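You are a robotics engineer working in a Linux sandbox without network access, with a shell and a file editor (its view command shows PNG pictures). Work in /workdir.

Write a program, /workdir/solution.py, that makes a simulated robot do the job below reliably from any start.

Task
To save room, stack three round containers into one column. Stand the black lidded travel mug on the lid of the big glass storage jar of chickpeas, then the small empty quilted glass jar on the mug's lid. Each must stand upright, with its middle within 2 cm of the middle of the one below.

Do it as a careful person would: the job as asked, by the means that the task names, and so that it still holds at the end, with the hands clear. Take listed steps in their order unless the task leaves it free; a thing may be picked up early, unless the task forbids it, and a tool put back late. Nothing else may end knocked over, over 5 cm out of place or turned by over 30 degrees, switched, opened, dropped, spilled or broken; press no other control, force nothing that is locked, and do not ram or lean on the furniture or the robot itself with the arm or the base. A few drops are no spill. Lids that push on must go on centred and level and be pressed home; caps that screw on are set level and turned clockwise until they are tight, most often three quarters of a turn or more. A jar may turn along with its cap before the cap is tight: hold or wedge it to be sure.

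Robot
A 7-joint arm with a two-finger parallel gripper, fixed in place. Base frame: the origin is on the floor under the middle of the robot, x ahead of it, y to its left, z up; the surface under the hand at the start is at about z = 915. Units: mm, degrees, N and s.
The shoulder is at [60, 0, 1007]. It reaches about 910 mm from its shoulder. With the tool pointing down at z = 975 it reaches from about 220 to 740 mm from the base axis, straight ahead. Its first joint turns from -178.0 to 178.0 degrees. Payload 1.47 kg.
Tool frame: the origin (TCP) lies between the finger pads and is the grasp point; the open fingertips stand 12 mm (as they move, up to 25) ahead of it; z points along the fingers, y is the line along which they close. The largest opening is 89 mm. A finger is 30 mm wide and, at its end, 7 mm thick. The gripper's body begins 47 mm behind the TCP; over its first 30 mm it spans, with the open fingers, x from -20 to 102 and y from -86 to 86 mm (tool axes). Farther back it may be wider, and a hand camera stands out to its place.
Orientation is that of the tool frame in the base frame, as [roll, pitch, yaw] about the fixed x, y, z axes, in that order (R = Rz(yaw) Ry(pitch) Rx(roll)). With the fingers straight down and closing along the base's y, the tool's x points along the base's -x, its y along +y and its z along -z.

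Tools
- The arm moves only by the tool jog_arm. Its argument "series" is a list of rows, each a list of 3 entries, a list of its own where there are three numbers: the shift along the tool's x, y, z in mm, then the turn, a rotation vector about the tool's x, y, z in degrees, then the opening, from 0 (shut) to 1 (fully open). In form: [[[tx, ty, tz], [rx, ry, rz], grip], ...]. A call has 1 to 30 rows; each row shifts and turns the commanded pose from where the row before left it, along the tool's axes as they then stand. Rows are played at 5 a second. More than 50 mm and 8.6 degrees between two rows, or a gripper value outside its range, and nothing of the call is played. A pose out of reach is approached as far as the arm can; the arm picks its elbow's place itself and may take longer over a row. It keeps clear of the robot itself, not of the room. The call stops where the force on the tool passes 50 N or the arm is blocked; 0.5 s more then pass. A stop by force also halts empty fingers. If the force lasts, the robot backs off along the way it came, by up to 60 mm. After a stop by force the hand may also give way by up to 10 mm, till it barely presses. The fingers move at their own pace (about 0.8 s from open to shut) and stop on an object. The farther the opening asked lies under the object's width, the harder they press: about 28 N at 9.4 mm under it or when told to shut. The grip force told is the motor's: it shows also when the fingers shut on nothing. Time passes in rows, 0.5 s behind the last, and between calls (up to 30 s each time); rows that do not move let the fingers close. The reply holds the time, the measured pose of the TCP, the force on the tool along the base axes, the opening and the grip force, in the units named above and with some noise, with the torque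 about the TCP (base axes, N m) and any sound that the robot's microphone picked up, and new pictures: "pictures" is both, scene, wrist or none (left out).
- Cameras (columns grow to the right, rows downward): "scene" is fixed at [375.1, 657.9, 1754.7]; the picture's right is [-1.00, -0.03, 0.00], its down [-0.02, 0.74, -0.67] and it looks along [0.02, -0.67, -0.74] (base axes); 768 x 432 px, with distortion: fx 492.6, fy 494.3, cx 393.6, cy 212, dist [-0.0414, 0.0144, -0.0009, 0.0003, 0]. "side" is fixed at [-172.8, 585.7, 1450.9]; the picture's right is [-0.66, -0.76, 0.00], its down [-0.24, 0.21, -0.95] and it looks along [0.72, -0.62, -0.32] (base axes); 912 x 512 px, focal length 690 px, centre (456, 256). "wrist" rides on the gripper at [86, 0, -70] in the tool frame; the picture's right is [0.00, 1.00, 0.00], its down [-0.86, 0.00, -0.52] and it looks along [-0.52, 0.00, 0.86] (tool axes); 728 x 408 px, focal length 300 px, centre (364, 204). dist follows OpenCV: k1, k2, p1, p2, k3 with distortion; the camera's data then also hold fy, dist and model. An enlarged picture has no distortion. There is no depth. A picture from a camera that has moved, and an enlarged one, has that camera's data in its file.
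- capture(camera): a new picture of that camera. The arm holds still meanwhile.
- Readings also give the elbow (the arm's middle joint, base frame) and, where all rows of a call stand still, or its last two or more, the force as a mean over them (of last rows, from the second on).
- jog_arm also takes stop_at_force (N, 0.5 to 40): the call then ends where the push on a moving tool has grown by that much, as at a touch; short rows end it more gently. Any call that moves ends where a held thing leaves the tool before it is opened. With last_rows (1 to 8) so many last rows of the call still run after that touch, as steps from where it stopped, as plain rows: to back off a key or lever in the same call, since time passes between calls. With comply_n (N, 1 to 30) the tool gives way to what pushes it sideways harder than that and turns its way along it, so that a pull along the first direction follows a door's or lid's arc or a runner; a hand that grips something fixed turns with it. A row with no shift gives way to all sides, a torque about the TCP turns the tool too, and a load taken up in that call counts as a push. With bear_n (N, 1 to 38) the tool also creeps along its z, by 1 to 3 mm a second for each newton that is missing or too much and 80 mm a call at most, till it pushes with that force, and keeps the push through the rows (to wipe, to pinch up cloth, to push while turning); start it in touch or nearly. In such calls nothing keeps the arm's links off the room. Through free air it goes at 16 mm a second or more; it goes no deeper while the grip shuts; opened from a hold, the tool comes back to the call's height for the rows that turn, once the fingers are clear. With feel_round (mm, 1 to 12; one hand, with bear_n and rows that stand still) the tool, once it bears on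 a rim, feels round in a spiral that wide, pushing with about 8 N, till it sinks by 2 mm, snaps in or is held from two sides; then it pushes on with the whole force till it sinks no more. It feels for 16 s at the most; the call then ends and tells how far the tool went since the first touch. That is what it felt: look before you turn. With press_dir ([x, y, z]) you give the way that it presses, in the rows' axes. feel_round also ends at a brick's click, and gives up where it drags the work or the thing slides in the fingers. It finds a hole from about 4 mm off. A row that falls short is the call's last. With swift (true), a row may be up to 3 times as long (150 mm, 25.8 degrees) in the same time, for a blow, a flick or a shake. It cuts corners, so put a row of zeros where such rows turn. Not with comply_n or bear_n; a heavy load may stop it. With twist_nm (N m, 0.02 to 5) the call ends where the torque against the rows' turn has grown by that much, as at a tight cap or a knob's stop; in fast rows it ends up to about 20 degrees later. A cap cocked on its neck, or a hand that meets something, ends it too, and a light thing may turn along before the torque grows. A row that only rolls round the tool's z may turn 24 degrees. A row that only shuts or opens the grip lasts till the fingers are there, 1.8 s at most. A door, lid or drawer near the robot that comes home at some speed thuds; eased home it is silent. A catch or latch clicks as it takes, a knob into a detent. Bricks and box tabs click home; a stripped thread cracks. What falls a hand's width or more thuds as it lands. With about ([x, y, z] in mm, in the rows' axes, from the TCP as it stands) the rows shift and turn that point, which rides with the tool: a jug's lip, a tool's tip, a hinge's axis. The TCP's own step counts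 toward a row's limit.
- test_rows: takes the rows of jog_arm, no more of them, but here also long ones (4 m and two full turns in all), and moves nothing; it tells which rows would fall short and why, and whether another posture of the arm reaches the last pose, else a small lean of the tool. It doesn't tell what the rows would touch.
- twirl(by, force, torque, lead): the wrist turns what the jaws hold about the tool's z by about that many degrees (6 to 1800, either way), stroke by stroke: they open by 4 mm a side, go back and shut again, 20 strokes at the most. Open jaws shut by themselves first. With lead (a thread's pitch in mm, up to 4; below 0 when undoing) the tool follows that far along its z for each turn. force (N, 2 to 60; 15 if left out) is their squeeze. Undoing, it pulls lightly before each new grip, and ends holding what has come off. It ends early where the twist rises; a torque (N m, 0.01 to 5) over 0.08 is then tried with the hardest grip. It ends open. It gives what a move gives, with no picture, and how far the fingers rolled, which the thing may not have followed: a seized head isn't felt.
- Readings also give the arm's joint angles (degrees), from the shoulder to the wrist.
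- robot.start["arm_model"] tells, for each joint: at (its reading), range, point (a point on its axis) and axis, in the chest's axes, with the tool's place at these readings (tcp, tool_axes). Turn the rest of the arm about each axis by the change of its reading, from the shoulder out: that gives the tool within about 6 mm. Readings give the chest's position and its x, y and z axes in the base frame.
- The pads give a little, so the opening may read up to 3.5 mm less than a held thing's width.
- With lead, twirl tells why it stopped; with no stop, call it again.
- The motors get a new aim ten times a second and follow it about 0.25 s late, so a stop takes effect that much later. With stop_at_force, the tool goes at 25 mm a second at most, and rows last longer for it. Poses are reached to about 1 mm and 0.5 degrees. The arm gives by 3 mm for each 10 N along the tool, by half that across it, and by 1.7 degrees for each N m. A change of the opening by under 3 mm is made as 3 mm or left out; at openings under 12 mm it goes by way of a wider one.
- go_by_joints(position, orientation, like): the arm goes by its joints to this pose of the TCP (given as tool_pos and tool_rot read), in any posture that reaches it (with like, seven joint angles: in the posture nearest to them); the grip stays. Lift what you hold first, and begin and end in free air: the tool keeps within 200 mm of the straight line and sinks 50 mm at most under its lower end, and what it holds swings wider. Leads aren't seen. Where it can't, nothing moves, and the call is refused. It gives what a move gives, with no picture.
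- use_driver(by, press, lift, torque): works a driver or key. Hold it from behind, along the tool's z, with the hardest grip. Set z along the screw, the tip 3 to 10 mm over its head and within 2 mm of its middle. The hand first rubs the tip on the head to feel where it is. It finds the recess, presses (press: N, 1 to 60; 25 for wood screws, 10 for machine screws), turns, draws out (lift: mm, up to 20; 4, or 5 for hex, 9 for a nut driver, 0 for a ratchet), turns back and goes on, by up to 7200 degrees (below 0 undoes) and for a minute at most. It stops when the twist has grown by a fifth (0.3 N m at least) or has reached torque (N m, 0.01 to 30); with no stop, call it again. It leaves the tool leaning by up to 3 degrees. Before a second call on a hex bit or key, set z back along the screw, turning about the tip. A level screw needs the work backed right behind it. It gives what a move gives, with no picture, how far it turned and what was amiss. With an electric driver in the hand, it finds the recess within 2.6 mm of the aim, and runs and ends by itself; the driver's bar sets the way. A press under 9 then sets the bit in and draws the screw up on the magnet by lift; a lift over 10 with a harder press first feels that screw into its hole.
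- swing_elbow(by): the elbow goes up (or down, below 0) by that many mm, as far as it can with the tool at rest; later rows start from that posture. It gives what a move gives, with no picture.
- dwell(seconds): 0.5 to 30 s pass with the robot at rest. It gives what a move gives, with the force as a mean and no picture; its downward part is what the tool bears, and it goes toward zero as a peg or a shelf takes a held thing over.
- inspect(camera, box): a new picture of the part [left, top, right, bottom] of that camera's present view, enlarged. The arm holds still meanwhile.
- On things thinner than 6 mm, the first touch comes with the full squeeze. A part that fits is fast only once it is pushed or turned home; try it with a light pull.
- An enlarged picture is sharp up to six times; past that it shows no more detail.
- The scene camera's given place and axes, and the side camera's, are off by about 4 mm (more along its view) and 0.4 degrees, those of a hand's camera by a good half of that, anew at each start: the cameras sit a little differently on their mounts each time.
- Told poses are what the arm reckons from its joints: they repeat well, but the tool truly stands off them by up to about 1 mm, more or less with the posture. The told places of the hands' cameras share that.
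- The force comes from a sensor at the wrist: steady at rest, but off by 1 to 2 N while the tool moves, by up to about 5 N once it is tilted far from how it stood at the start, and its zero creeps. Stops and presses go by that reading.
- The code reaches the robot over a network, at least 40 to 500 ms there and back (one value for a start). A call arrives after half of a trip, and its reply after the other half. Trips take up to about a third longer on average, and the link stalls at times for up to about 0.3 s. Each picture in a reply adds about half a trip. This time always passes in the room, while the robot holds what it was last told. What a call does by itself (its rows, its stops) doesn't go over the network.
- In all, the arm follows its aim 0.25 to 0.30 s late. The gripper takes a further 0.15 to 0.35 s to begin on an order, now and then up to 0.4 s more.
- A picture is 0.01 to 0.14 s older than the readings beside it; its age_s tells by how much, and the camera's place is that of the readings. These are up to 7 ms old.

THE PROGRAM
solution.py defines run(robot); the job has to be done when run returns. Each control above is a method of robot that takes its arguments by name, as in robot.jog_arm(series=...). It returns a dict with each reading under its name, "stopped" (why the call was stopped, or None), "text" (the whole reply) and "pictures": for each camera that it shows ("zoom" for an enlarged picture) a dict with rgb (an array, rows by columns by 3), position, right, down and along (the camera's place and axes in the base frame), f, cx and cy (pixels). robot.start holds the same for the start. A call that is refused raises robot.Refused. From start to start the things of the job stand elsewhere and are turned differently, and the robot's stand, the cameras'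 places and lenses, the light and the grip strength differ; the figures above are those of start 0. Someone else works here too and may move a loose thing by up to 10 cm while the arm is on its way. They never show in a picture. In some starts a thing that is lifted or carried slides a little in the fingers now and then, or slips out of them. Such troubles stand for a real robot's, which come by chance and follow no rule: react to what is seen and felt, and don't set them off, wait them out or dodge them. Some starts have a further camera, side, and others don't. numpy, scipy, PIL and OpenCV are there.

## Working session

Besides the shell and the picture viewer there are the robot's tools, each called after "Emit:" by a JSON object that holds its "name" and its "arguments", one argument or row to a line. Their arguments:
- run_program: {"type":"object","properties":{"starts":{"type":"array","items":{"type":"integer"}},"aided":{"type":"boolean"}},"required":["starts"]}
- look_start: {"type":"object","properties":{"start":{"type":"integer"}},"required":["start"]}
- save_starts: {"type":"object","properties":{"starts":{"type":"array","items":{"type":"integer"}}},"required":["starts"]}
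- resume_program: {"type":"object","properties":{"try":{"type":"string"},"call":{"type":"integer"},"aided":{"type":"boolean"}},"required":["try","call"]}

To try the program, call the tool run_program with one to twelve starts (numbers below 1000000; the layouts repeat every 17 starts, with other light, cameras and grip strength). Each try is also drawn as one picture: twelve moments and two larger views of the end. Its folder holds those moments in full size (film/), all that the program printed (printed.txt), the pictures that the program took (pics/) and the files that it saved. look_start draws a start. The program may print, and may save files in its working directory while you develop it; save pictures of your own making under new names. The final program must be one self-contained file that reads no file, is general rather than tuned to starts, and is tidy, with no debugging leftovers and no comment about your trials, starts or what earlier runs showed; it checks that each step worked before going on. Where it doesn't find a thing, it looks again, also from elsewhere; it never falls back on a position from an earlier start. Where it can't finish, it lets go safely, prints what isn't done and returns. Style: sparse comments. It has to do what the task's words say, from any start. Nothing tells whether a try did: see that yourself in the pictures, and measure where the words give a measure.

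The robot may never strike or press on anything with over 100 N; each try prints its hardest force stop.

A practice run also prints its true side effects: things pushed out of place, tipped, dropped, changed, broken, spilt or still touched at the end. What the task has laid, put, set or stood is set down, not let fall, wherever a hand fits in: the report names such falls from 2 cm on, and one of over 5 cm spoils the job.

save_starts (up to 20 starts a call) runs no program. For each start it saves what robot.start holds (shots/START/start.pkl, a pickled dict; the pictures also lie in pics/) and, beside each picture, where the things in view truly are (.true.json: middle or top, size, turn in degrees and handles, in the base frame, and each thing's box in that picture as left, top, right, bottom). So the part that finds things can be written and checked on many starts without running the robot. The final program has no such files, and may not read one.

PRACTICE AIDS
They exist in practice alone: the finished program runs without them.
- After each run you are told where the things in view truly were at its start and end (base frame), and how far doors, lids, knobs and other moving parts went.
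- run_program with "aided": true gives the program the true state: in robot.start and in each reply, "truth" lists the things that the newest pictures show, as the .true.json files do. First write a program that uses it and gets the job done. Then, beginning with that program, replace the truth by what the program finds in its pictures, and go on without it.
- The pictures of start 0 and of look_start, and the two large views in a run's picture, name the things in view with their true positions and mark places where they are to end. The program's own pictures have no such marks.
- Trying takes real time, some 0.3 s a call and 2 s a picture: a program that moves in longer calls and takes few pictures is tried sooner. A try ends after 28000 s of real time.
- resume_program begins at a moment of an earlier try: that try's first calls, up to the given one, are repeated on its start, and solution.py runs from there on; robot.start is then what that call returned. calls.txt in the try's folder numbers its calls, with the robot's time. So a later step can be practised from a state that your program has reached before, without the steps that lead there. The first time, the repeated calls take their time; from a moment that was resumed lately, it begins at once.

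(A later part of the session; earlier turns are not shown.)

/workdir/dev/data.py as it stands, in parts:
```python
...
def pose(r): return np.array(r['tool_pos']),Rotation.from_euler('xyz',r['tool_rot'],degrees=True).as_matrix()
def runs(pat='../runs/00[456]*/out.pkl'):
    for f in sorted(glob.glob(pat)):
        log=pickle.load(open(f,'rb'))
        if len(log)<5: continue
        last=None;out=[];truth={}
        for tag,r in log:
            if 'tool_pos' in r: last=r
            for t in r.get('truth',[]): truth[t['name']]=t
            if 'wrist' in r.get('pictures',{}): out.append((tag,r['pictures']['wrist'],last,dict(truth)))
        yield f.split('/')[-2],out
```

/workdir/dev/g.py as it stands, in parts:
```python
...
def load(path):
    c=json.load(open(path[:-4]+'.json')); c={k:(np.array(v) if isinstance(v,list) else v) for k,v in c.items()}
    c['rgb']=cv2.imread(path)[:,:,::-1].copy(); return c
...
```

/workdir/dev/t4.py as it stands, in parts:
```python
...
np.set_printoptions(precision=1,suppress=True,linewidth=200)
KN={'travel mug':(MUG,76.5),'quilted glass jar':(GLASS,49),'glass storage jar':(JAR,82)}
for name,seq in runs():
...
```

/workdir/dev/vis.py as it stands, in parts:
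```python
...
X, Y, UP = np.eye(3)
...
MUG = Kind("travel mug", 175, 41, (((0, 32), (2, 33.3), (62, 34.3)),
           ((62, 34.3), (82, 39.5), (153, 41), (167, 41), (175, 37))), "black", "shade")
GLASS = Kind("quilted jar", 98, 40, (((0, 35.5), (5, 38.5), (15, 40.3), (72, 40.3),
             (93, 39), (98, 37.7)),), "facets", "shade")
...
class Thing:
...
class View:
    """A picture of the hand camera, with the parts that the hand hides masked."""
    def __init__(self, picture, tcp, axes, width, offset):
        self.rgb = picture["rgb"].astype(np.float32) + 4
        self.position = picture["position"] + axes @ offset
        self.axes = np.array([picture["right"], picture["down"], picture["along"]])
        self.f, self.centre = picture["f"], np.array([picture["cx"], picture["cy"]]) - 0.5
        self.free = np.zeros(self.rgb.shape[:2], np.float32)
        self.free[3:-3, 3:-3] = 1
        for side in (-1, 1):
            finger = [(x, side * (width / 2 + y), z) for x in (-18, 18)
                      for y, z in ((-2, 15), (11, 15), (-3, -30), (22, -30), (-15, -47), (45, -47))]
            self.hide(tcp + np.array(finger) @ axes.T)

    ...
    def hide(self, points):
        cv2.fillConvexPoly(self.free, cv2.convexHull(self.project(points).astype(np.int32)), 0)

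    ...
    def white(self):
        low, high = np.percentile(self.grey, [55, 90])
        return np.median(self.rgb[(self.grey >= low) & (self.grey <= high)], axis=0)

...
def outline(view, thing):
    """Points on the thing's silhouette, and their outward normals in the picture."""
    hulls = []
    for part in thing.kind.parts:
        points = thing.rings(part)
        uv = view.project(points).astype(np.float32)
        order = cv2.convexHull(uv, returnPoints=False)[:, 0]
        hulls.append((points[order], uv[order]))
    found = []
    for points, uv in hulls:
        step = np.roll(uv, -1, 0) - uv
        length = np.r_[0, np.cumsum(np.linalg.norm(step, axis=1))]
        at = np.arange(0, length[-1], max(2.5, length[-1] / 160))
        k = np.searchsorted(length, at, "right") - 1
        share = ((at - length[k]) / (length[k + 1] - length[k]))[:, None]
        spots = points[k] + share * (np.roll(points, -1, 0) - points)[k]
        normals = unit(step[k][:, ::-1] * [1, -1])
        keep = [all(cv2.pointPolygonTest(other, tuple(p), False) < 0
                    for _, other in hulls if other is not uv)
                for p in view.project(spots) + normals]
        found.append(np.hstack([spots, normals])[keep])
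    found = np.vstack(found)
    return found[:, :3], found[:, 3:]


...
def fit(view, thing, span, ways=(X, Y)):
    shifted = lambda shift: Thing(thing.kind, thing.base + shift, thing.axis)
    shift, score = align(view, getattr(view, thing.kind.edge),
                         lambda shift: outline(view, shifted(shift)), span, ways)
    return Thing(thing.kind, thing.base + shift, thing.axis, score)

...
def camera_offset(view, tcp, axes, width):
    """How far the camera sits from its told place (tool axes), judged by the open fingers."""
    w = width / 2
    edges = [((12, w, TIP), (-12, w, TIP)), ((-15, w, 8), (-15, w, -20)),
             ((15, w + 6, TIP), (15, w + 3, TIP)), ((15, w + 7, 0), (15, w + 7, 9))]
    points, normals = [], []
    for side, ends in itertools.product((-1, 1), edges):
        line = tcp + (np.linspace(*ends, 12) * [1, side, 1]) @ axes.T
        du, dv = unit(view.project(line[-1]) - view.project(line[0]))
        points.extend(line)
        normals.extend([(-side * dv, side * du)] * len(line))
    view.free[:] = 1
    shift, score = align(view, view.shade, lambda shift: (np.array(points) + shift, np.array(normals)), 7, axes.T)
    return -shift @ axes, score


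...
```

```bash
cd /workdir/dev; cat > t5.py <<'E'
from vis import *; from data import *
import time,collections,sys
np.set_printoptions(precision=1,suppress=True,linewidth=200)
KN={'travel mug':(MUG,76.5),'quilted glass jar':(GLASS,49)}
for name,seq in runs('../runs/00[56]*/out.pkl'):
    off=None;held=None
    for tag,pic,r,tr in seq:
        p,R=pose(r)
        if tag=='survey': off,sc=camera_offset(View(pic,p,R,r['width'],np.zeros(3)),p,R,r['width'])
        if off is None: continue
        if tag=='grip' and r['width']<85:
            n=min(KN,key=lambda n:np.linalg.norm(np.array(tr[n]['centre'])-p)); K,hh=KN[n]
            held=np.array(tr[n]['centre'])-p-[0,0,hh]; R0=R
        if tag in('carry',) and r['width']>70:
            b=np.array(tr[n]['centre'])-[0,0,hh]; g=p+R@R0.T@held
            f=fit(View(pic,p,R,r['width'],off),Thing(K,g,UP),12,(X,Y,UP))
            print(name,K.name[:3],'slide',b-g,tr[n]['tilt'],'fit',f.base-g,round(f.score,2), 'F',r['force'],end=' ')
        if tag=='down': print(r['force'],r['moment'])
E
python3 t5.py; python3 - <<'E'
import pickle,glob
for f in sorted(glob.glob('/workdir/shots/*/start.pkl')):
    s=pickle.load(open(f,'rb')); print(f.split('/')[-2],s['tool_pos'],s['tool_rot'],s['joint angles'],s['width'])
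print([j['range'] for j in s['arm_model']['joints']] if 'joints' in s['arm_model'] else s['arm_model'])
E
```

```text
005_start13 tra slide [-0.3 -1.   0.5] 1 fit [ 1.6 -1.6 -6.9] 0.45 F [0.1, 0.3, -2.6] [0.4, 0.4, -2.1] [-0.12, 0.02, -0.02]
005_start13 qui slide [0.1 0.5 0.1] 0 fit [ 0.  -0.3  0.5] 0.38 F [-0.2, 0.2, -1.6] [-0.3, 0.1, 0.1] [-0.07, 0.01, 0.02]
005_start14 tra slide [-0.7 -0.1 -0.5] 0 fit [ 0.8  0.  -5.9] 0.49 F [-0.5, -0.8, -3.0] [0.1, -0.7, -1.8] [0.09, -0.11, 0.02]
005_start14 qui slide [ 0.4  0.4 -5.3] 2 fit [-1.6  0.3 -2.7] 0.28 F [-0.9, -0.8, -1.7] [-0.1, -0.7, -1.3] [0.05, -0.01, 0.04]
005_start16 tra slide [ 0.4  0.2 -0.8] 0 fit [ 2.7  0.  -6.7] 0.54 F [-0.1, 0.4, -2.8] [-0.3, 0.0, -2.6] [-0.01, -0.08, 0.01]
005_start2 tra slide [-0.8 -0.6 -0.7] 0 fit [ 0.5 -0.3 -7.5] 0.54 F [0.1, 0.0, -3.4] [0.2, -0.1, -2.6] [-0.01, -0.09, 0.01]
005_start2 qui slide [-0.9  0.4 -0.3] 0 fit [ 0.8  0.  -3.7] 0.38 F [0.5, 0.1, -2.6] [0.2, -0.1, -0.6] [-0.02, -0.04, 0.02]
005_start9 tra slide [-0.3 -0.3 -0.5] 0 fit [ 1.1 -0.5 -4.3] 0.57 F [-1.3, -0.8, -3.3] [-0.7, -0.5, -2.1] [0.06, -0.17, 0.02]
005_start9 qui slide [ 0.3 -0.8 -3. ] 1 fit [ 1.6  0.3 -5.3] 0.48 F [-0.9, -0.5, -2.0] [-1.1, -0.7, -1.3] [0.09, -0.15, 0.03]
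006_start10 tra slide [-0.1 -0.7 -0.4] 0 fit [ 1.1  0.  -5.1] 0.54 F [0.2, -0.2, -2.6] [0.1, 0.0, -1.4] [0.07, 0.06, 0.03]
006_start10 qui slide [-1.2 -0.6 -0.2] 0 fit [ 1.6  0.3 -3.7] 0.49 F [0.0, -0.2, -1.6] [0.6, 0.2, 0.9] [0.01, 0.07, 0.01]
006_start11 tra slide [-0.3 -0.8  1. ] 0 fit [-0.5 -1.1 -2.7] 0.55 F [-0.1, 0.5, -3.1] [-0.3, 0.2, -2.0] [-0.01, -0.07, -0.03]
006_start12 tra slide [ 0.2 -0.5 -0.5] 0 fit [ 0.5 -0.3 -5.1] 0.59 F [1.5, 2.9, -3.7] [1.7, 2.8, -3.2] [-0.32, -0.01, -0.14]
006_start12 qui slide [ 0.2  0.  -1. ] 0 fit [ 0.8 -0.8 -1.9] 0.5 F [1.3, 2.9, -3.3] [1.9, 3.2, -1.0] [-0.32, 0.03, -0.15]
006_start15 tra slide [-0.1 -0.6 -0.6] 0 fit [ 0.5 -0.3 -4.5] 0.59 F [0.5, -1.1, -2.7] [0.7, -1.4, -1.5] [0.12, 0.03, 0.21]
006_start15 qui slide [ 0.   0.7 -1.4] 1 fit [ 1.9  1.6 -4.3] 0.49 F [0.2, -0.8, -1.8] [0.2, -1.3, 0.7] [0.09, 0.04, 0.17]
006_start16 tra slide [-0.1 -1.   0.2] 0 fit [ 1.1 -0.8 -5.1] 0.55 F [-0.1, 0.0, -3.2] [-0.3, -0.5, -1.9] [0.0, -0.09, 0.03]
006_start16 qui slide [-1.1  0.7 -0.2] 0 fit [ 0.8  0.8 -4.3] 0.45 F [0.0, -0.2, -2.0] [0.2, -0.1, 0.0] [-0.07, -0.06, 0.02]
006_start5 tra slide [ 0.1  0.  -1.1] 0 fit [ 0.5  0.  -2.9] 0.56 F [0.4, 0.5, -2.4] [0.9, 0.4, -1.5] [-0.06, 0.1, -0.05]
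006_start5 qui slide [ 0.4 -0.1 -0.5] 1 fit [ 1.3 -0.8 -0.8] 0.5 F [0.7, 0.8, -1.4] [0.7, 0.2, 0.7] [-0.01, 0.08, -0.05]
006_start6 tra slide [-0.6 -0.7  0.2] 0 fit [ 0.5 -0.3 -6.1] 0.58 F [-0.1, 0.0, -3.6] [0.1, -0.3, -3.3] [0.02, -0.1, 0.02]
006_start6 qui slide [-0.5 -1.1 -0.6] 0 fit [ 0.8 -0.8 -3.7] 0.5 F [0.2, 0.0, -2.8] [0.3, 0.1, -0.7] [0.0, -0.13, -0.01]
006_start8 tra slide [ 0.3  0.6 -0.6] 0 fit [ 1.3  0.8 -3.7] 0.59 F [-0.3, 0.0, -2.3] [-0.2, -0.8, -1.0] [0.11, 0.0, 0.06]
006_start8 qui slide [-0.3 -0.1 -0.2] 0 fit [ 0.5 -0.3 -1.9] 0.54 F [-0.5, -0.9, -1.4] [0.1, -0.6, 0.4] [0.08, -0.01, 0.05]
006_start9 tra slide [-0.5 -0.1 -0.7] 0 fit [ 1.3  0.5 -5.9] 0.57 F [-1.2, 0.0, -3.2] [-1.1, -0.2, -2.0] [0.06, -0.22, 0.0]
006_start9 qui slide [ 0.3 -1.   0.4] 0 fit [ 1.1  0.5 -1.3] 0.48 F [-1.0, -0.8, -2.2] [-1.3, -0.8, 0.0] [0.16, -0.2, 0.03]
0 [310.3, 78.6, 1280.6] [180.0, 0.1, -179.9] [80.5, -34.0, -29.2, 85.1, -19.2, 123.8, -135.5] 88.7
1 [281.0, -154.2, 1279.5] [180.0, -0.1, 179.9] [-37.9, -24.0, 1.8, 85.8, 0.7, 118.3, 144.1] 88.9
10 [319.1, 30.9, 1307.6] [180.0, 0.0, 179.9] [93.6, -36.7, -34.2, 74.4, -27.8, 133.8, -135.0] 88.8
11 [261.1, 185.7, 1317.9] [180.0, 0.0, -180.0] [43.2, -17.1, -0.3, 71.6, -0.1, 125.5, -137.1] 88.8
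12 [308.7, 212.1, 1279.5] [-179.9, -0.1, 179.7] [40.9, -14.1, -0.3, 77.5, -0.1, 116.7, -139.2] 88.7
13 [311.4, 76.1, 1279.8] [-180.0, 0.0, 180.0] [63.6, -29.8, -23.7, 85.8, -13.4, 121.1, -144.2] 88.9
14 [317.6, -45.0, 1280.0] [-179.9, 0.0, -180.0] [-107.1, -47.1, 32.1, 82.4, 33.2, 134.8, 120.8] 88.8
15 [295.9, 122.7, 1330.5] [-179.8, 0.0, -180.0] [72.1, -18.9, -25.8, 66.9, -10.8, 129.9, -139.4] 88.8
16 [234.9, 218.0, 1280.0] [-180.0, 0.0, -180.0] [50.5, -22.4, 0.5, 84.4, 0.2, 117.9, -129.0] 88.8
2 [288.6, 139.1, 1279.5] [-179.9, -0.1, -179.9] [62.7, -26.3, -17.0, 85.7, -8.6, 119.4, -137.0] 88.8
3 [316.4, -50.7, 1280.0] [180.0, 0.0, 179.9] [-90.9, -39.8, 32.3, 84.1, 25.8, 128.1, 131.7] 88.9
4 [348.5, 157.5, 1280.0] [180.0, 0.0, 180.0] [65.0, -16.0, -25.6, 77.0, -7.6, 117.2, -143.2] 88.8
5 [185.0, -261.5, 1311.6] [-180.0, 0.0, -180.0] [-57.7, -15.6, -4.5, 71.7, -1.5, 123.8, 117.2] 88.8
6 [300.5, 110.0, 1325.1] [-179.9, -0.1, -180.0] [69.5, -20.4, -25.3, 69.3, -11.1, 128.9, -141.4] 88.8
7 [308.2, -87.5, 1279.9] [-180.0, 0.0, 180.0] [-104.6, -41.7, 32.9, 83.5, 28.2, 129.8, 120.1] 88.8
8 [355.3, -142.3, 1279.9] [180.0, 0.0, 180.0] [-39.6, -14.2, 10.0, 77.3, 2.7, 116.7, 151.3] 88.8
9 [319.3, 26.6, 1279.8] [180.0, -0.1, -180.0] [65.2, -33.1, -28.0, 85.5, -17.8, 123.2, -148.8] 88.7
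{'at': [65.21, -33.07, -28.0, 85.49, -17.8, 123.21, -148.79], 'range': [[-175.0, 175.0], [-116.0, 118.0], [-175.0, 175.0], [-3.0, 181.0], [-175.0, 175.0], [-95.0, 178.0], [-175.0, 175.0]], 'point': [[60.0, 0.0, 0.0], [60.0, 0.0, 0.0], [-7.0, -145.1, 245.5], [31.6, -120.2, 270.8], [254.8, -12.6, 519.7], [254.8, -12.6, 519.7], [319.6, 26.7, 422.6]], 'axis': [[0.0, 0.0, 1.0], [-0.9078, 0.4193, 0.0], [-0.2288, -0.4954, 0.838], [-0.6365, 0.7274, 0.2562], [0.7162, 0.4344, 0.5462], [-0.5187, 0.855, 0.0002], [-0.0016, -0.0007, -1.0]], 'slides': [False, False, False, False, False, False, False], 'tcp': [319.4, 26.6, 272.8], 'tool_axes': [[-1.0, -0.0005, 0.0016], [-0.0005, 1.0, -0.0007], [-0.0016, -0.0007, -1.0]]}
```

```bash
cd /workdir; cp solution.py dev/probe.py; cat > dev/prog.py <<'E'
"""Stand the travel mug on the storage jar, and the quilted jar on the mug.

Things are found in the hand camera's pictures by laying their round profiles on the edges seen.
A pose is (x, y, z, pitch, heading): the fingers point that far below the level, camera on top.
"""
import copy
import itertools
from dataclasses import dataclass, replace
from functools import cached_property

import cv2
import numpy as np
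from scipy.ndimage import maximum_filter
from scipy.spatial.transform import Rotation

X, Y, UP = np.eye(3)
COUNTER = 915.0
AREA = ((270, 810), (-620, 580))
LOOKOUTS = ((500, 0), (500, -260), (500, 260), (660, -130), (660, 130), (400, -440), (400, 440))
SHOULDER = np.array([60.0, 0.0, 1007.0])
CAMERA_AT, CAMERA_ALONG = np.array([86.0, 0.0, -70.0]), np.array([-0.52, 0.0, 0.86])
PALM = 42  # free room behind the TCP
HEADROOM = 45  # a carried thing passes this far over its support
CENTRED, ALLOWED = 9, 20
ATTEMPTS = 8

# Balls (x, y, z, radius) in the tool frame that cover the open hand; the last is the wrist.
HAND = np.array([(x, side * y, z, r) for side in (-1, 1) for x, y, z, r in (
    (8, 47, 4, 8), (-8, 47, 4, 8), (8, 50, -10, 9), (-8, 50, -10, 9), (8, 54, -25, 11), (-8, 54, -25, 11),
    (0, 64, -40, 14), (0, 73, -58, 14), (0, 60, -80, 16), (0, 35, -70, 26), (0, 25, -105, 36))]
    + [(86, 0, -72, 28), (-48, 0, -115, 32), (0, 0, -145, 45), (0, 0, -190, 48), (0, 0, -245, 55),
       (-76, 0, -247, 70)], float)


class Retry(Exception):
    """A step did not work, and is worth another try."""


class Stuck(Exception):
    """The job cannot go on."""


def unit(v):
    return v / np.linalg.norm(v, axis=-1, keepdims=True)


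def level(azimuth):
    return np.array([np.cos(np.radians(azimuth)), np.sin(np.radians(azimuth)), 0.0])


def azimuth_of(v, near=0.0):
    return near + (np.degrees(np.arctan2(v[1], v[0])) - near + 180) % 360 - 180


def apart(a, b):
    return np.linalg.norm(a[:2] - b[:2])


# Things

@dataclass(frozen=True)
class Kind:
    name: str
    height: float
    radius: float
    parts: tuple  # convex pieces of the profile that shows, as (height, radius) pairs
    cue: str
    edge: str

    @property
    def profile(self):
        return sum(self.parts, ())


JAR = Kind("storage jar", 180, 50, (((164, 50), (178.5, 50), (180, 48.5)),), "wood", "wood")
MUG = Kind("travel mug", 175, 41, (((0, 32), (2, 33.3), (62, 34.3)),
                                   ((62, 34.3), (82, 39.5), (153, 41), (167, 41), (175, 37))), "black", "shade")
GLASS = Kind("quilted jar", 98, 40, (((0, 35.5), (5, 38.5), (15, 40.3), (72, 40.3), (93, 39), (98, 37.7)),),
             "facets", "shade")


@dataclass
class Thing:
    kind: Kind
    base: np.ndarray
    axis: np.ndarray
    score: float = 0.0

    @property
    def top(self):
        return self.base + self.kind.height * self.axis

    @property
    def middle(self):
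        return (self.base + self.top) / 2

    @property
    def upright(self):
        return self.axis[2] > 0.9

    def shifted(self, shift):
        return replace(self, base=self.base + shift)

    def swung(self, degrees):
        axis = level(azimuth_of(self.axis) + degrees)
        return replace(self, base=self.middle - axis * self.kind.height / 2, axis=axis)

    def rings(self, profile, count=72, grow=0.0):
        a = unit(np.cross(self.axis, X if self.upright else UP))
        t = np.linspace(0, 2 * np.pi, count, endpoint=False)[:, None]
        ring = np.cos(t) * a + np.sin(t) * np.cross(self.axis, a)
        return np.vstack([self.base + h * self.axis + (r + grow) * ring for h, r in profile])


# Seeing

def sample(image, uv):
    flat = uv.reshape(-1, uv.shape[-2], 2).astype(np.float32)
    out = np.concatenate([cv2.remap(image, part, None, cv2.INTER_LINEAR)
                          for part in np.array_split(flat, len(flat) // 30000 + 1)])
    return out.reshape(uv.shape[:-1] + image.shape[2:])


def blur(image, sigma):
    return cv2.GaussianBlur(image, (0, 0), sigma)


def gradient(image, sigma):
    return np.dstack(np.gradient(blur(image, sigma))[::-1]) * (2.5 * np.hypot(sigma, 0.8))


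class View:
    """A picture, its camera, and maps of how much each pixel looks like each material."""

    def __init__(self, picture, offset=0.0):
        self.rgb = picture["rgb"].astype(np.float32) + 4
        self.position = np.array(picture["position"]) + offset
        self.axes = np.array([picture["right"], picture["down"], picture["along"]])
        self.f, self.centre = picture["f"], np.array([picture["cx"], picture["cy"]]) - 0.5
        self.grey = self.rgb.mean(2)
        self.shade = -np.log(self.grey)
        low, high = np.percentile(self.grey, [55, 90])
        self.white = np.median(self.rgb[(self.grey >= low) & (self.grey <= high)], axis=0)
        self.free = np.zeros_like(self.grey)
        self.free[3:-3, 3:-3] = 1

    def project(self, points):
        local = (points - self.position) @ self.axes.T
        return self.centre + self.f * local[..., :2] / np.maximum(local[..., 2:], 5)

    def behind(self, bodies):
        """The same view, less what these convex bodies hide."""
        view = copy.copy(self)
        view.free = self.free.copy()
        for points in bodies:
            cv2.fillConvexPoly(view.free, cv2.convexHull(self.project(points).astype(np.int32)), 0)
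        return view

    @cached_property
    def tint(self):
        r, g, b = cv2.split(np.log(blur(self.rgb, 0.8) / self.white))
        return (r + g) / 2 - b, r - g

    @cached_property
    def wood(self):
        yellow, red = self.tint
        return np.clip((yellow - 0.6 * np.maximum(red - 0.5 * yellow, 0)) / 0.5, 0, 1)

    @cached_property
    def black(self):
        return np.clip((0.62 - self.grey / self.white.mean()) / 0.17, 0, 1)

    @cached_property
    def facets(self):
        grey = blur(self.grey, 0.6)
        closed = cv2.morphologyEx(grey, cv2.MORPH_CLOSE, np.ones((7, 7)))
        lines = np.clip((closed - grey) / self.white.mean() / 0.1 - 0.4, 0, 1)
        plain = np.clip(2 - np.hypot(*self.tint) / 0.1, 0, 1)
        return np.clip(2.5 * blur(lines * plain, 2.5), 0, 1)


def outline(view, thing):
    """Points on the thing's silhouette, and their outward normals in the picture."""
    hulls = []
    for part in thing.kind.parts:
        points = thing.rings(part)
        uv = view.project(points).astype(np.float32)
        order = cv2.convexHull(uv, returnPoints=False)[:, 0]
        hulls.append((points[order], uv[order]))
    found = []
    for points, uv in hulls:
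        step = np.roll(uv, -1, 0) - uv
        length = np.r_[0, np.cumsum(np.linalg.norm(step, axis=1))]
        at = np.arange(0, length[-1], max(2.5, length[-1] / 160))
        k = np.searchsorted(length, at, "right") - 1
        share = ((at - length[k]) / (length[k + 1] - length[k]))[:, None]
        spots = points[k] + share * (np.roll(points, -1, 0) - points)[k]
        normals = unit(step[k][:, ::-1] * [1, -1])
        keep = [all(cv2.pointPolygonTest(other, tuple(p), False) < 0 for _, other in hulls if other is not uv)
                for p in view.project(spots) + normals]
        found.append(np.hstack([spots, normals])[keep])
    found = np.vstack(found)
    return found[:, :3], found[:, 3:]


def edge_support(view, slope, points, normals, gap):
    """How well the picture's edges agree with each of many outlines."""
    def soft(v):
        return v / (v + 0.15)

    uv = view.project(points)
    seen, g = sample(view.free, uv), sample(slope, uv)
    across = -(g * normals).sum(-1)
    along = np.abs(g[..., 0] * normals[:, 1] - g[..., 1] * normals[:, 0])
    beyond = np.abs((sample(slope, uv + gap * normals) * normals).sum(-1))
    value = soft(np.maximum(across - along, 0)) - 0.5 * soft(beyond)
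    return (value * seen).sum(-1) / np.maximum(seen.sum(-1), 0.4 * len(normals))


def align(view, cue, silhouette, span, ways):
    """The shift along the ways, up to span, that lays a silhouette on a cue's edges; and its score."""
    reach = 7 if len(ways) < 3 else 5
    grid = np.array(list(itertools.product(range(-reach, reach + 1), repeat=len(ways))))
    shift, step = np.zeros(3), span / reach
    while True:
        points, normals = silhouette(shift)
        if len(points) < 10:
            return shift, 0.0
        scale = view.f / np.linalg.norm(points - view.position, axis=1).mean()
        sigma = max(0.7, 0.5 * step * scale)
        shifts = step * grid @ np.array(ways)
        score = edge_support(view, gradient(cue, sigma), points + shifts[:, None], normals, 2 + 2.5 * sigma)
        shift = shift + shifts[score.argmax()]
        if step < 0.3:
            return shift, score.max()
        step /= 3


def camera_offset(view, tcp, axes, width):
    """How far the camera sits from its told place (tool axes), judged by the open fingers."""
    w, tip = width / 2, 11.5
    edges = [((12, w, tip), (-12, w, tip)), ((-15, w, 8), (-15, w, -20)),
             ((15, w + 6, tip), (15, w + 3, tip)), ((15, w + 7, 0), (15, w + 7, 9))]
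    points, normals = [], []
    for side, ends in itertools.product((-1, 1), edges):
        line = tcp + (np.linspace(*ends, 12) * [1, side, 1]) @ axes.T
        du, dv = unit(view.project(line[-1]) - view.project(line[0]))
        points.extend(line)
        normals.extend([(-side * dv, side * du)] * len(line))
    shift, score = align(view, view.shade, lambda by: (np.array(points) + by, np.array(normals)), 7, axes.T)
    return -shift @ axes, score


def best(things):
    return max(things, key=lambda thing: thing.score, default=None)


def fit(view, thing, span):
    shift, score = align(view, getattr(view, thing.kind.edge),
                         lambda by: outline(view, thing.shifted(by)), span, (X, Y))
    return replace(thing.shifted(shift), score=score)


def refit(view, thing, span=18):
    """The thing where it shows best near its supposed place."""
    if thing.upright:
        return fit(view, thing, span)
    for swings in (0, 180), (-16, -8, 0, 8, 16), (-4, -2, 0, 2, 4):
        thing = best(fit(view, thing.swung(swing), span) for swing in swings)
    return thing


def guesses(view, kind, height, axes):
    """The likeliest places for a thing, by its material inside its outline and not outside."""
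    cue = blur(getattr(view, kind.cue), 1.5)
    xs, ys = (np.arange(low, high, 7.0) for low, high in AREA)
    places = np.stack(np.meshgrid(xs, ys, [height]), -1).reshape(-1, 1, 3)
    heights = np.linspace(kind.profile[0][0], kind.height, 6)[1:]
    body = list(zip(heights, np.interp(heights, *np.transpose(kind.profile))))
    scores = []
    for axis in axes:
        thing, means = Thing(kind, np.zeros(3), axis), []
        for points in thing.rings(body, 8, -8), thing.rings(body[1::3], 16, 16):
            uv = view.project(places + points)
            seen = sample(view.free, uv)
            means.append((sample(cue, uv) * seen).sum(1) / np.maximum(seen.sum(1), 0.6 * len(points)))
        scores.append((means[0] - 0.7 * means[1]).reshape(len(ys), len(xs)))
    score, which = np.max(scores, 0), np.argmax(scores, 0).ravel()
    peaks = np.flatnonzero((score == maximum_filter(score, 7)) & (score > 0.2))
    peaks = peaks[np.argsort(-score.flat[peaks])][:3]
    return [Thing(kind, places[k, 0], axes[which[k]], score.flat[k]) for k in peaks]


def search(view, kind, height, may_lie=False):
    """The best match in the whole view, scored by material and outline together; or None."""
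    def matches(height, axes):
        for guess in guesses(view, kind, height, axes):
            thing = refit(view, guess, 21)
            yield replace(thing, score=np.sqrt(guess.score * max(thing.score, 0)))

    found = list(matches(height, [UP]))
    if may_lie and not any(thing.score > 0.58 for thing in found):
        found += matches(height + kind.radius, [level(a) for a in range(0, 360, 20)])
    return best(thing for thing in found if thing.score > 0.33)


# Poses and plans

def tool_axes(pose):
    pitch, ahead = np.radians(pose[3]), level(pose[4])
    x = np.sin(pitch) * ahead + np.cos(pitch) * UP
    z = np.cos(pitch) * ahead - np.sin(pitch) * UP
    return np.column_stack([x, level(pose[4] - 90), z])


def radial(point):
    return azimuth_of(point[:3] - SHOULDER)


def shifted(pose, shift):
    return np.r_[pose[:3] + shift, pose[3:]]


def backed(pose, distance):
    return shifted(pose, -distance * tool_axes(pose)[:, 2])


def at_height(pose, height):
    return np.r_[pose[:2], height, pose[3:]]


def drawn_in(pose, radius):
    return shifted(pose, -level(radial(pose)) * max(apart(pose, SHOULDER) - radius, 0))


def aimed(point, height, pitch, aside=0.0):
    """The pose at this height that has the point in the picture's middle row, so far aside."""
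    pose = np.r_[point, pitch, radial(point)]
    axes = tool_axes(pose)
    camera, sight = axes @ CAMERA_AT, axes @ (CAMERA_ALONG + aside * Y)
    return shifted(pose, sight * (height + camera[2] - point[2]) / sight[2] - camera)


def path(poses, step, swing=6.0):
    """Evenly spaced poses from the first one, which is left out, through the others."""
    points = []
    for a, b in zip(poses, poses[1:]):
        count = max(np.linalg.norm((b - a)[:3]) / step, np.linalg.norm((b - a)[3:]) / swing, 1)
        points.extend(np.linspace(a, b, int(np.ceil(count)) + 1)[1:])
    return points


def clearance(poses, balls, obstacles):
    """The least gap between the hand or forearm and the upright obstacles along a way."""
    spots = np.array([pose[:3] + balls[:, :3] @ tool_axes(pose).T for pose in path(poses, 40, 20)])
    forearm = np.linspace(spots[:, -1], SHOULDER + 270 * UP, 8, axis=1)
    spots, radii = np.hstack([spots, forearm]), np.r_[balls[:, 3], [70] * 8]
    gaps = [np.inf]
    for thing in obstacles:
        beside = np.linalg.norm((spots - thing.base)[..., :2], axis=-1) - thing.kind.radius
        above = spots[..., 2] - thing.top[2]
        gaps.append((np.hypot(np.maximum(beside, 0), np.maximum(above, 0)) - radii).min())
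    return min(gaps)


@dataclass(frozen=True)
class Grip:
    """A hold on a thing's upper end, with the fingers leaning toward its base."""
    kind: Kind
    lean: float
    short: float = 0.0  # the TCP stays this far short of the thing's axis

    @cached_property
    def hang(self):
        """How far the TCP is from the base when the palm just clears the top."""
        lean = np.radians(self.lean)
        return max(h - (PALM - (r - self.short) * np.cos(lean)) / np.sin(lean) for h, r in self.kind.profile)

    def standing(self, base, heading):
        return np.r_[base + self.hang * UP - self.short * level(heading), self.lean, heading]

    def pose(self, thing, heading):
        if thing.upright:
            return self.standing(thing.base, heading)
        tcp = thing.base + self.hang * thing.axis + self.short * UP
        return np.r_[tcp, 90 + self.lean, azimuth_of(thing.axis, heading)]

    def held(self, pose):
        axes, lean = tool_axes(pose), np.radians(self.lean)
        axis, inward = axes @ [np.cos(lean), 0, -np.sin(lean)], axes @ [np.sin(lean), 0, np.cos(lean)]
        return Thing(self.kind, pose[:3] + self.short * inward - self.hang * axis, axis)

    def balls(self):
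        lean, radius = np.radians(self.lean), self.kind.radius
        return [(-t * np.cos(lean), 0, t * np.sin(lean), radius) for t in np.linspace(0, self.hang - 20, 4)]


@dataclass
class Plan:
    grip: Grip
    route: list  # poses from the travelling height down toward the thing
    grasp: np.ndarray
    cost: float

    @property
    def lifted(self):
        return at_height(self.grasp, min(self.grasp[2] + 130, self.route[0][2]))


def plans(thing, support, cruise):
    """Ways to take a thing; a lying one is stood up in the hand on the way back."""
    kind, outward = thing.kind, radial(thing.middle)
    if thing.upright:
        for lean, heading in itertools.product(range(35, 76, 5), range(-90, 91, 5)):
            grip = Grip(kind, lean)
            grasp = grip.pose(thing, heading)
            height = max(cruise, support.top[2] + HEADROOM + grip.hang)
            high = drawn_in(at_height(backed(grasp, 100), height), 560)
            yield Plan(grip, [high], grasp, abs(lean - 50) + 0.4 * abs(heading - outward))
        return
    for lean, swing, near in itertools.product((8, 12, 16, 20, 25), range(-45, 46, 15), (-90, 90)):
        grip, bearing = Grip(kind, lean, 5), outward + swing
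        grasp = grip.pose(thing, bearing + near)
        height = max(cruise + 30, support.top[2] + HEADROOM + grip.hang)
        spot = (SHOULDER + 420 * level(bearing))[:2]
        route = [np.r_[spot, height, lean, bearing], np.r_[spot, 1300, 60, bearing],
                 np.r_[spot, 1130, 90, bearing], np.r_[spot, 1130, 90, grasp[4]]]
        cost = abs(grip.hang - 0.62 * kind.height) + 0.2 * abs(swing) + 0.1 * abs(grasp[4] - bearing)
        yield Plan(grip, route, grasp, cost)


# The arm

class Arm:
    def __init__(self, robot):
        self.robot, self.opening, self.held_width = robot, 1.0, None
        self.offset, self.offset_score = np.zeros(3), 0.3
        start = robot.start
        self.note(start, radial(np.array(start["tool_pos"])) - start["joint angles"][6])

    def note(self, reply, heading):
        self.axes = Rotation.from_euler("xyz", reply["tool_rot"], degrees=True).as_matrix()
        pitch = np.degrees(np.arctan2(-self.axes[2, 2], self.axes[2, 0]))
        self.pose = np.r_[reply["tool_pos"], pitch, azimuth_of(self.axes[:, 1], heading - 90) + 90]
        self.width = reply["width"]
        if self.held_width and self.width < self.held_width - 8:
            self.held_width = None
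            raise Retry("it slipped out of the fingers")

    def rows(self, poses):
        rows, position, axes = [], self.pose[:3], self.axes
        for pose in poses:
            turn = Rotation.from_matrix(axes.T @ tool_axes(pose)).as_rotvec(degrees=True)
            rows.append([((pose[:3] - position) @ axes).tolist(), turn.tolist(), self.opening])
            position, axes = pose[:3], tool_axes(pose)
        return rows

    def reaches(self, poses):
        rows = self.rows(path([self.pose, *poses], 300, 45)[:30])
        return "would fall short" not in self.robot.test_rows(series=rows)["text"]

    def move(self, target, step=30, **stops):
        """Go straight toward a pose; tell whether nothing stopped the arm."""
        while True:
            poses = path([self.pose, target], step)
            reply = self.robot.jog_arm(series=self.rows(poses[:30]), pictures="none", **stops)
            self.note(reply, (self.pose[4] + poses[:30][-1][4]) / 2)
            if reply["stopped"] or len(poses) <= 30:
                return not reply["stopped"]

    def go(self, target, step=30, **stops):
        if not self.move(target, step, **stops) or np.linalg.norm((self.pose - target)[:3]) > 6:
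            raise Retry("the arm was stopped on its way")

    def fingers(self, opening):
        self.opening, self.held_width = opening, None
        reply = self.robot.jog_arm(series=[[[0, 0, 0], [0, 0, 0], opening]] * 3, pictures="none")
        self.note(reply, self.pose[4])

    def unfold(self, pose):
        """Turn the camera outward and take a posture with the elbow up."""
        self.move(np.r_[self.pose[:2], max(self.pose[2], 1280), 90, 0])
        self.move(pose)
        orientation = Rotation.from_matrix(tool_axes(pose)).as_euler("xyz", degrees=True)
        try:
            self.note(self.robot.go_by_joints(position=pose[:3].tolist(), orientation=orientation.tolist(),
                                              like=[0, -50, 0, 110, 0, 75, 0]), pose[4])
        except self.robot.Refused:
            pass

    def look(self, calibrate=False):
        picture = self.robot.capture(camera="wrist")["pictures"]["wrist"]
        if calibrate:
            offset, score = camera_offset(View(picture), self.pose[:3], self.axes, self.width)
            if score > self.offset_score:
                self.offset, self.offset_score = offset, score
        finger = np.array([(x, self.width / 2 + y, z) for x in (-18, 18)
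                           for y, z in ((-2, 15), (11, 15), (-3, -30), (22, -30), (-15, -47), (45, -47))])
        fingers = [self.pose[:3] + (finger * [1, side, 1]) @ self.axes.T for side in (-1, 1)]
        return View(picture, self.axes @ self.offset).behind(fingers)


# The job

class Job:
    def __init__(self, robot):
        self.arm = Arm(robot)
        self.known = {}
        self.plan = None
        self.way_out = []

    @property
    def cruise(self):
        return max([1330] + [thing.top[2] + 50 for thing in self.known.values()])

    def others(self, kind):
        return [thing for thing in self.known.values() if thing.kind is not kind and thing.upright]

    def look(self, kind, height, calibrate=False):
        """A view for finding a thing at this height, less the other things that may hide it."""
        things = [thing for thing in self.others(kind) if thing.top[2] > height + 10]
        if self.arm.held_width:
            things.append(self.plan.grip.held(self.arm.pose))
        bodies = [thing.rings(((0, thing.kind.profile[0][1]), *thing.kind.profile), 24, 2) for thing in things]
        return self.arm.look(calibrate).behind(bodies)

    def track(self, thing):
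        """The thing as seen now near its supposed place, or None."""
        seen = refit(self.look(thing.kind, thing.base[2]), thing)
        return seen if seen.score > 0.24 else None

    def find(self, kind, height, may_lie=False):
        """Look for a thing from here, then over its last place, then from elsewhere."""
        points = [np.r_[spot, height] for spot in LOOKOUTS]
        if kind in self.known:
            points.insert(0, self.known.pop(kind).middle)
        cruise, found = max(self.cruise, self.arm.pose[2]), []
        for point in [None, *points]:
            if point is not None:
                self.arm.move(drawn_in(aimed(point, cruise, 45), 540))
            thing = search(self.look(kind, height, calibrate=True), kind, height, may_lie)
            found += [thing] if thing else []
            if thing and thing.score > 0.47:
                break
        if not found:
            raise Stuck(f"the {kind.name} was not found")
        self.known[kind] = best(found)
        return self.known[kind]

    def choose_plan(self, thing, support):
        obstacles = [other for other in self.others(thing.kind) if apart(other.base, thing.middle) > 45]
        ranked = []
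        for plan in plans(thing, support, self.cruise):
            way_in = [*plan.route, backed(plan.grasp, 100), plan.grasp]
            laden = np.vstack([plan.grip.balls(), HAND])
            gap = min(clearance(way_in, HAND, obstacles),
                      clearance([plan.grasp, plan.lifted, *plan.route[::-1]], laden, obstacles))
            if gap > -2:
                ranked.append((plan.cost + 3 * max(25 - gap, 0), plan, way_in))
        can_place, refusals = {}, 0
        for _, plan, way_in in sorted(ranked, key=lambda entry: entry[0]):
            if plan.grip not in can_place:
                rest = plan.grip.standing(support.top, radial(support.top))
                can_place[plan.grip] = self.arm.reaches([shifted(rest, HEADROOM * UP), rest, backed(rest, 70)])
            if can_place[plan.grip]:
                if self.arm.reaches([*way_in, plan.lifted]):
                    return plan
                refusals += 1
                if refusals > 60:
                    break
        raise Retry("no free way leads to it")

    def withdraw(self, step=30):
        while self.way_out:
            self.arm.go(self.way_out[-1], step)
            self.way_out.pop()

    def pick(self, thing, support):
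        plan = self.plan = self.choose_plan(thing, support)
        self.arm.move(at_height(self.arm.pose, max(self.arm.pose[2], self.cruise)))
        for pose in plan.route:
            self.arm.go(pose)
            self.way_out.append(pose)
        self.way_out.append(backed(plan.grasp, 100))
        for distance, slack, pace in ((100, 14, {}), (60, 3.5, {}), (0, 4, dict(step=10, stop_at_force=5))):
            self.arm.go(backed(plan.grasp, distance), **pace)
            seen = self.track(thing)
            if seen is None or apart(seen.top, thing.top) > slack:
                raise Retry("it is no longer where it was seen")
            thing = self.known[thing.kind] = seen
            plan.grasp = plan.grip.pose(thing, plan.grasp[4])
        self.arm.fingers(0.0)
        if abs(self.arm.width - 2 * thing.kind.radius) > 6:
            raise Retry("the fingers did not close on it")
        self.arm.held_width = self.arm.width
        self.way_out.pop()
        self.arm.go(plan.lifted, step=5)
        self.withdraw()

    def sight(self, support):
        """Find the support again, looking past the held thing from one side or the other."""
        grip, kind, height = self.plan.grip, support.kind, support.base[2]
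        aside = np.copysign(0.6, radial(self.arm.pose) - radial(support.top))
        for _ in range(5):
            self.arm.move(aimed(support.top, self.plan.route[0][2], grip.lean, aside))
            seen = self.track(support)
            if seen and apart(seen.base, support.base) < 12:
                self.known[kind] = seen
                return seen
            seen = search(self.look(kind, height), kind, height)
            support, aside = (seen, aside) if seen else (support, -aside)
        raise Retry(f"the {kind.name} is not in sight")

    def set_down(self, rest):
        """Lower the held thing until it touches; it may have slid down in the fingers."""
        self.arm.move(shifted(rest, 24 * UP), step=4, stop_at_force=4)
        expected = rest[2]
        for _ in range(5):
            if self.arm.move(shifted(rest, -8 * UP), step=0.8, stop_at_force=3):
                break
            if abs(self.arm.pose[2] - expected) < 2:
                return True
            expected = self.arm.pose[2]
        return False

    def release(self):
        self.arm.fingers(1.0)
        self.arm.move(backed(self.arm.pose, 70), step=10)

    def place(self, support):
        """Stand the held thing on the support; return it as seen afterwards."""
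        grip, height = self.plan.grip, self.plan.route[0][2]
        for _ in range(3):
            support = self.sight(support)
            rest = grip.standing(support.top, radial(support.top))
            self.arm.go(shifted(rest, HEADROOM * UP))
            self.way_out = [shifted(rest, HEADROOM * UP)]
            if self.set_down(rest):
                break
            self.withdraw()
        else:
            raise Retry("it found no footing")
        self.way_out = []
        thing = self.known[grip.kind] = Thing(grip.kind, support.top, UP)
        self.release()
        seen = self.track(thing)
        self.arm.move(aimed(thing.base, self.cruise, 35))
        seen = seen or self.track(thing) or search(self.look(grip.kind, thing.base[2]), grip.kind, thing.base[2])
        if not seen:
            raise Retry(f"it is not seen on the {support.kind.name}")
        self.known[grip.kind] = seen
        return seen

    def free_hand(self):
        """Put back what is still held, open, and rise to the travelling height."""
        try:
            if self.arm.held_width:
                self.withdraw()
                for pose in [*self.plan.route, self.plan.lifted]:
                    self.arm.move(pose)
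                self.way_out = list(self.plan.route)
                self.set_down(self.plan.grasp)
                self.release()
        except Retry:
            pass
        if self.arm.opening < 1:
            self.arm.fingers(1.0)
        while self.way_out:
            self.arm.move(self.way_out.pop(), step=20)
        if self.arm.pose[2] < self.cruise - 10:
            self.arm.move(at_height(self.arm.pose, self.cruise))

    def stack(self, kind, below, height):
        thing = None
        for _ in range(ATTEMPTS):
            try:
                support = self.find(below, height)
                self.pick(thing or self.find(kind, COUNTER, may_lie=True), support)
                thing = self.place(support)
                miss = apart(thing.base, self.known[below].base)
                print(f"The {kind.name} stands {miss:.0f} mm off the middle of the {below.name}.")
                if miss < CENTRED:
                    return
            except Retry as reason:
                print(f"The {kind.name}: {reason}.")
                thing = None
                self.free_hand()
        if thing is None or miss > ALLOWED - 3:
            raise Stuck("every attempt failed")


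def run(robot):
    job = Job(robot)
    steps = [(MUG, JAR, COUNTER), (GLASS, MUG, COUNTER + JAR.height)]
    try:
        job.arm.unfold(np.array([350.0, 0.0, job.cruise, 46.0, 0.0]))
        while steps:
            job.stack(*steps[0])
            steps.pop(0)
    except (Stuck, robot.Refused) as reason:
        job.free_hand()
        for kind, below, _ in steps:
            print(f"Not done: the {kind.name} is not on the {below.name} ({reason}).")
        return
    job.arm.move(drawn_in(np.r_[job.arm.pose[:3], 45, job.arm.pose[4]], 250))
    print("The column stands.")
E
cat > dev/wrap.py <<'E'
import sys,pickle,inspect,traceback,importlib
sys.path.insert(0,'/workdir/dev')
import numpy as np
import prog
class Proxy:
    def __init__(s,r):
        s._r=r; s.start=r.start; s.Refused=r.Refused; s.log=[('start',dict(r.start))]; s.truth={t['name']:t for t in r.start.get('truth',[])}
    def __getattr__(s,n):
        f=getattr(s._r,n)
        def call(**kw):
            st=[fr.function for fr in inspect.stack(0)[1:7] if fr.filename.endswith(('prog.py','sab.py')) and fr.function not in('run','stack','look','move','go')]
            r=f(**kw); s.log.append(('/'.join(st[::-1]) or n,dict(r)))
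            for t in r.get('truth',[]): s.truth[t['name']]=t
            return r
        return call
def run(robot,hook=None):
    p=Proxy(robot)
    if hook: hook(prog,p)
    try: prog.run(p)
    finally: pickle.dump(p.log,open('out.pkl','wb'))
E
cat > solution.py <<'E'
import sys
sys.path.insert(0,'/workdir/dev')
import wrap
def run(robot): wrap.run(robot)
E
cd dev; python3 -c "
import prog,numpy as np,time
from prog import *
for K in MUG,GLASS: print([(l,round(K.height-Grip(K,l).hang,1)) for l in (35,45,50,60,75)],[(l,round(K.height-Grip(K,l,5).hang,1)) for l in (8,12,16,20,25)])
j=Thing(JAR,np.array([486,68,915.]),UP); m=Thing(MUG,j.top,UP); g=Thing(GLASS,np.array([497,-121,915.]),UP)
t=time.time()
for p in plans(g,m,1330):
    clearance([*p.route,backed(p.grasp,100),p.grasp],HAND,[j,m])
print(time.time()-t)
print(aimed(m.top,1391,50,.6),aimed(m.top,1418,35),aimed(np.array([500,0,915.]),1330,45))
"
```

```text
[(35, np.float64(20.4)), (45, np.float64(22.4)), (50, np.float64(23.8)), (60, np.float64(27.1)), (75, np.float64(33.6))] [(8, np.float64(53.6)), (12, np.float64(40.6)), (16, np.float64(34.8)), (20, np.float64(31.9)), (25, np.float64(30.2))]
[(35, np.float64(19.4)), (45, np.float64(21.7)), (50, np.float64(23.2)), (60, np.float64(26.7)), (75, np.float64(33.4))] [(8, np.float64(64.9)), (12, np.float64(47.1)), (16, np.float64(38.3)), (20, np.float64(33.0)), (25, np.float64(29.3))]
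0.1412045955657959
[ 408.16955001  196.24232845 1391.           50.            9.0692933 ] [ 381.06697764   51.25012789 1418.           35.            9.0692933 ] [ 359.26241927    0.         1330.           45.            0.        ]
```

Emit:
{"name": "run_program", "arguments": {
  "starts": [17,18,19,25,27,30],
  "aided": true
}}

```text
start 17: the program ran to its end; ended at 108 s after 54 calls; force stops 0; side effects: none; picture: runs/007_start17/film.png
truly, at the start (base frame, mm): travel mug middle [501.0, 308.0, 991.0], turned -121.0 degrees; glass storage jar middle [486.0, 68.0, 997.0], turned 149.0 degrees; quilted glass jar middle [497.0, -121.0, 964.0], turned 165.0 degrees; lid middle [486.0, 68.0, 1082.0], turned 149.0 degrees
truly, at the end (base frame, mm): travel mug middle [486.0, 70.0, 1171.0], turned -147.0 degrees; glass storage jar middle [486.0, 68.0, 997.0], turned 149.0 degrees; quilted glass jar middle [486.0, 68.0, 1319.0], turned -171.0 degrees; lid middle [486.0, 70.0, 1255.0], turned -147.0 degrees; lid middle [486.0, 68.0, 1082.0], turned 149.0 degrees
truly, parts that move: kettle switch turns from 0 (shut) to 14 (open) degrees: 0 at the start, 0 to 0 on the way, 0 at the end
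The travel mug stands 1 mm off the middle of the storage jar.
The quilted jar stands 0 mm off the middle of the travel mug.
The column stands.

start 18: the program ran to its end; ended at 131 s after 68 calls; force stops 0; side effects: none; picture: runs/007_start18/film.png
truly, at the start (base frame, mm): travel mug middle [458.0, 302.0, 991.0], turned -15.0 degrees; glass storage jar middle [593.0, -13.0, 997.0], turned 20.0 degrees; quilted glass jar middle [518.0, -335.0, 964.0], turned 13.0 degrees; lid middle [593.0, -13.0, 1082.0], turned 20.0 degrees; lid middle [458.0, 302.0, 1075.0], turned -15.0 degrees
truly, at the end (base frame, mm): travel mug middle [591.0, -12.0, 1171.0], turned -51.0 degrees; glass storage jar middle [593.0, -13.0, 997.0], turned 20.0 degrees; quilted glass jar middle [593.0, -12.0, 1319.0], turned 46.0 degrees; lid middle [591.0, -12.0, 1255.0], turned -51.0 degrees; lid middle [593.0, -13.0, 1082.0], turned 20.0 degrees
truly, parts that move: kettle switch turns from 0 (shut) to 14 (open) degrees: 0 at the start, 0 to 0 on the way, 0 at the end
The travel mug stands 0 mm off the middle of the storage jar.
The quilted jar: it is no longer where it was seen.
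The quilted jar stands 0 mm off the middle of the travel mug.
The column stands.

start 19: the program ran to its end; ended at 119 s after 59 calls; force stops 0; side effects: none; picture: runs/007_start19/film.png
truly, at the start (base frame, mm): travel mug middle [516.0, 251.0, 991.0], turned 30.0 degrees; glass storage jar middle [510.0, -57.0, 997.0], turned -81.0 degrees; quilted glass jar middle [611.0, -388.0, 964.0], turned -70.0 degrees; lid middle [510.0, -57.0, 1082.0], turned -81.0 degrees; lid middle [516.0, 251.0, 1075.0], turned 30.0 degrees
truly, at the end (base frame, mm): travel mug middle [510.0, -56.0, 1171.0], turned -7.0 degrees; glass storage jar middle [510.0, -57.0, 997.0], turned -81.0 degrees; quilted glass jar middle [508.0, -58.0, 1319.0], turned -42.0 degrees; lid middle [510.0, -56.0, 1255.0], turned -7.0 degrees; lid middle [510.0, -57.0, 1082.0], turned -81.0 degrees
truly, parts that move: top drawer slides from 0 (shut) to 575 (open) mm: 0 at the start, 0 to 0 on the way, 0 at the end; kettle switch turns from 0 (shut) to 14 (open) degrees: 0 at the start, 0 to 0 on the way, 0 at the end; kettle lid turns from 0 (shut) to 82 (open) degrees: -0 at the start, -0 to -0 on the way, -0 at the end
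The travel mug stands 1 mm off the middle of the storage jar.
The quilted jar stands 1 mm off the middle of the travel mug.
The column stands.

start 25: the program ran to its end; ended at 114 s after 65 calls; force stops 0; side effects: quilted jar tipped; picture: runs/007_start25/film.png
truly, at the start (base frame, mm): travel mug middle [474.0, 105.0, 991.0], turned 2.0 degrees; glass storage jar middle [481.0, -10.0, 997.0], turned -6.0 degrees; quilted glass jar middle [590.0, -217.0, 964.0], turned 167.0 degrees; lid middle [481.0, -10.0, 1082.0], turned -6.0 degrees; lid middle [474.0, 105.0, 1075.0], turned 2.0 degrees
truly, at the end (base frame, mm): travel mug middle [480.0, -8.0, 1171.0], turned 46.0 degrees; glass storage jar middle [481.0, -10.0, 997.0], turned -6.0 degrees; quilted glass jar middle [657.0, -304.0, 955.0], turned -146.0 degrees; lid middle [480.0, -8.0, 1255.0], turned 46.0 degrees
truly, parts that move: kettle switch turns from 0 (shut) to 14 (open) degrees: 0 at the start, 0 to 0 on the way, 0 at the end
The travel mug stands 0 mm off the middle of the storage jar.
The quilted jar: it slipped out of the fingers.
Not done: the quilted jar is not on the travel mug (the quilted jar was not found).

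start 27: the program ran to its end; ended at 125 s after 64 calls; force stops 0; side effects: none; picture: runs/007_start27/film.png
truly, at the start (base frame, mm): travel mug middle [472.0, 342.0, 991.0], turned 127.0 degrees; glass storage jar middle [542.0, 113.0, 997.0], turned 179.0 degrees; quilted glass jar middle [554.0, -4.0, 964.0], turned -80.0 degrees; lid middle [542.0, 113.0, 1082.0], turned 179.0 degrees
truly, at the end (base frame, mm): travel mug middle [541.0, 114.0, 1171.0], turned 101.0 degrees; glass storage jar middle [542.0, 113.0, 997.0], turned 179.0 degrees; quilted glass jar middle [540.0, 112.0, 1319.0], turned -67.0 degrees; lid middle [541.0, 114.0, 1255.0], turned 101.0 degrees; lid middle [542.0, 113.0, 1082.0], turned 179.0 degrees
The travel mug stands 1 mm off the middle of the storage jar.
The quilted jar: it is no longer where it was seen.
The quilted jar stands 1 mm off the middle of the travel mug.
The column stands.

start 30: the program ran to its end; ended at 377 s after 177 calls; force stops 0; side effects: travel mug tipped; travel mug/cap came off; travel mug was dropped, not set down; travel mug/cap was dropped, not set down; picture: runs/007_start30/film.png
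truly, at the start (base frame, mm): travel mug middle [424.0, 248.0, 991.0], turned 24.0 degrees; glass storage jar middle [651.0, -41.0, 997.0], turned 12.0 degrees; quilted glass jar middle [413.0, -51.0, 964.0], turned 151.0 degrees; lid middle [424.0, 248.0, 1075.0], turned 24.0 degrees; lid middle [651.0, -41.0, 1082.0], turned 12.0 degrees
truly, at the end (base frame, mm): travel mug middle [476.0, 125.0, 954.0], turned -45.0 degrees; glass storage jar middle [651.0, -41.0, 997.0], turned 12.0 degrees; quilted glass jar middle [413.0, -51.0, 964.0], turned 151.0 degrees; lid middle [651.0, -41.0, 1082.0], turned 12.0 degrees; lid middle [414.0, 241.0, 930.0], turned 23.0 degrees
truly, parts that move: spray bottle trigger turns from 0 (shut) to 20 (open) degrees: -0 at the start, -0 to -0 on the way, -0 at the end
The travel mug: it found no footing.
The travel mug: it is no longer where it was seen.
The travel mug: it is no longer where it was seen.
The travel mug: it is no longer where it was seen.
The travel mug: it is no longer where it was seen.
The travel mug: it is no longer where it was seen.
The travel mug: it is no longer where it was seen.
The travel mug: it is no longer where it was seen.
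Not done: the travel mug is not on the storage jar (every attempt failed).
Not done: the quilted jar is not on the travel mug (every attempt failed).
```

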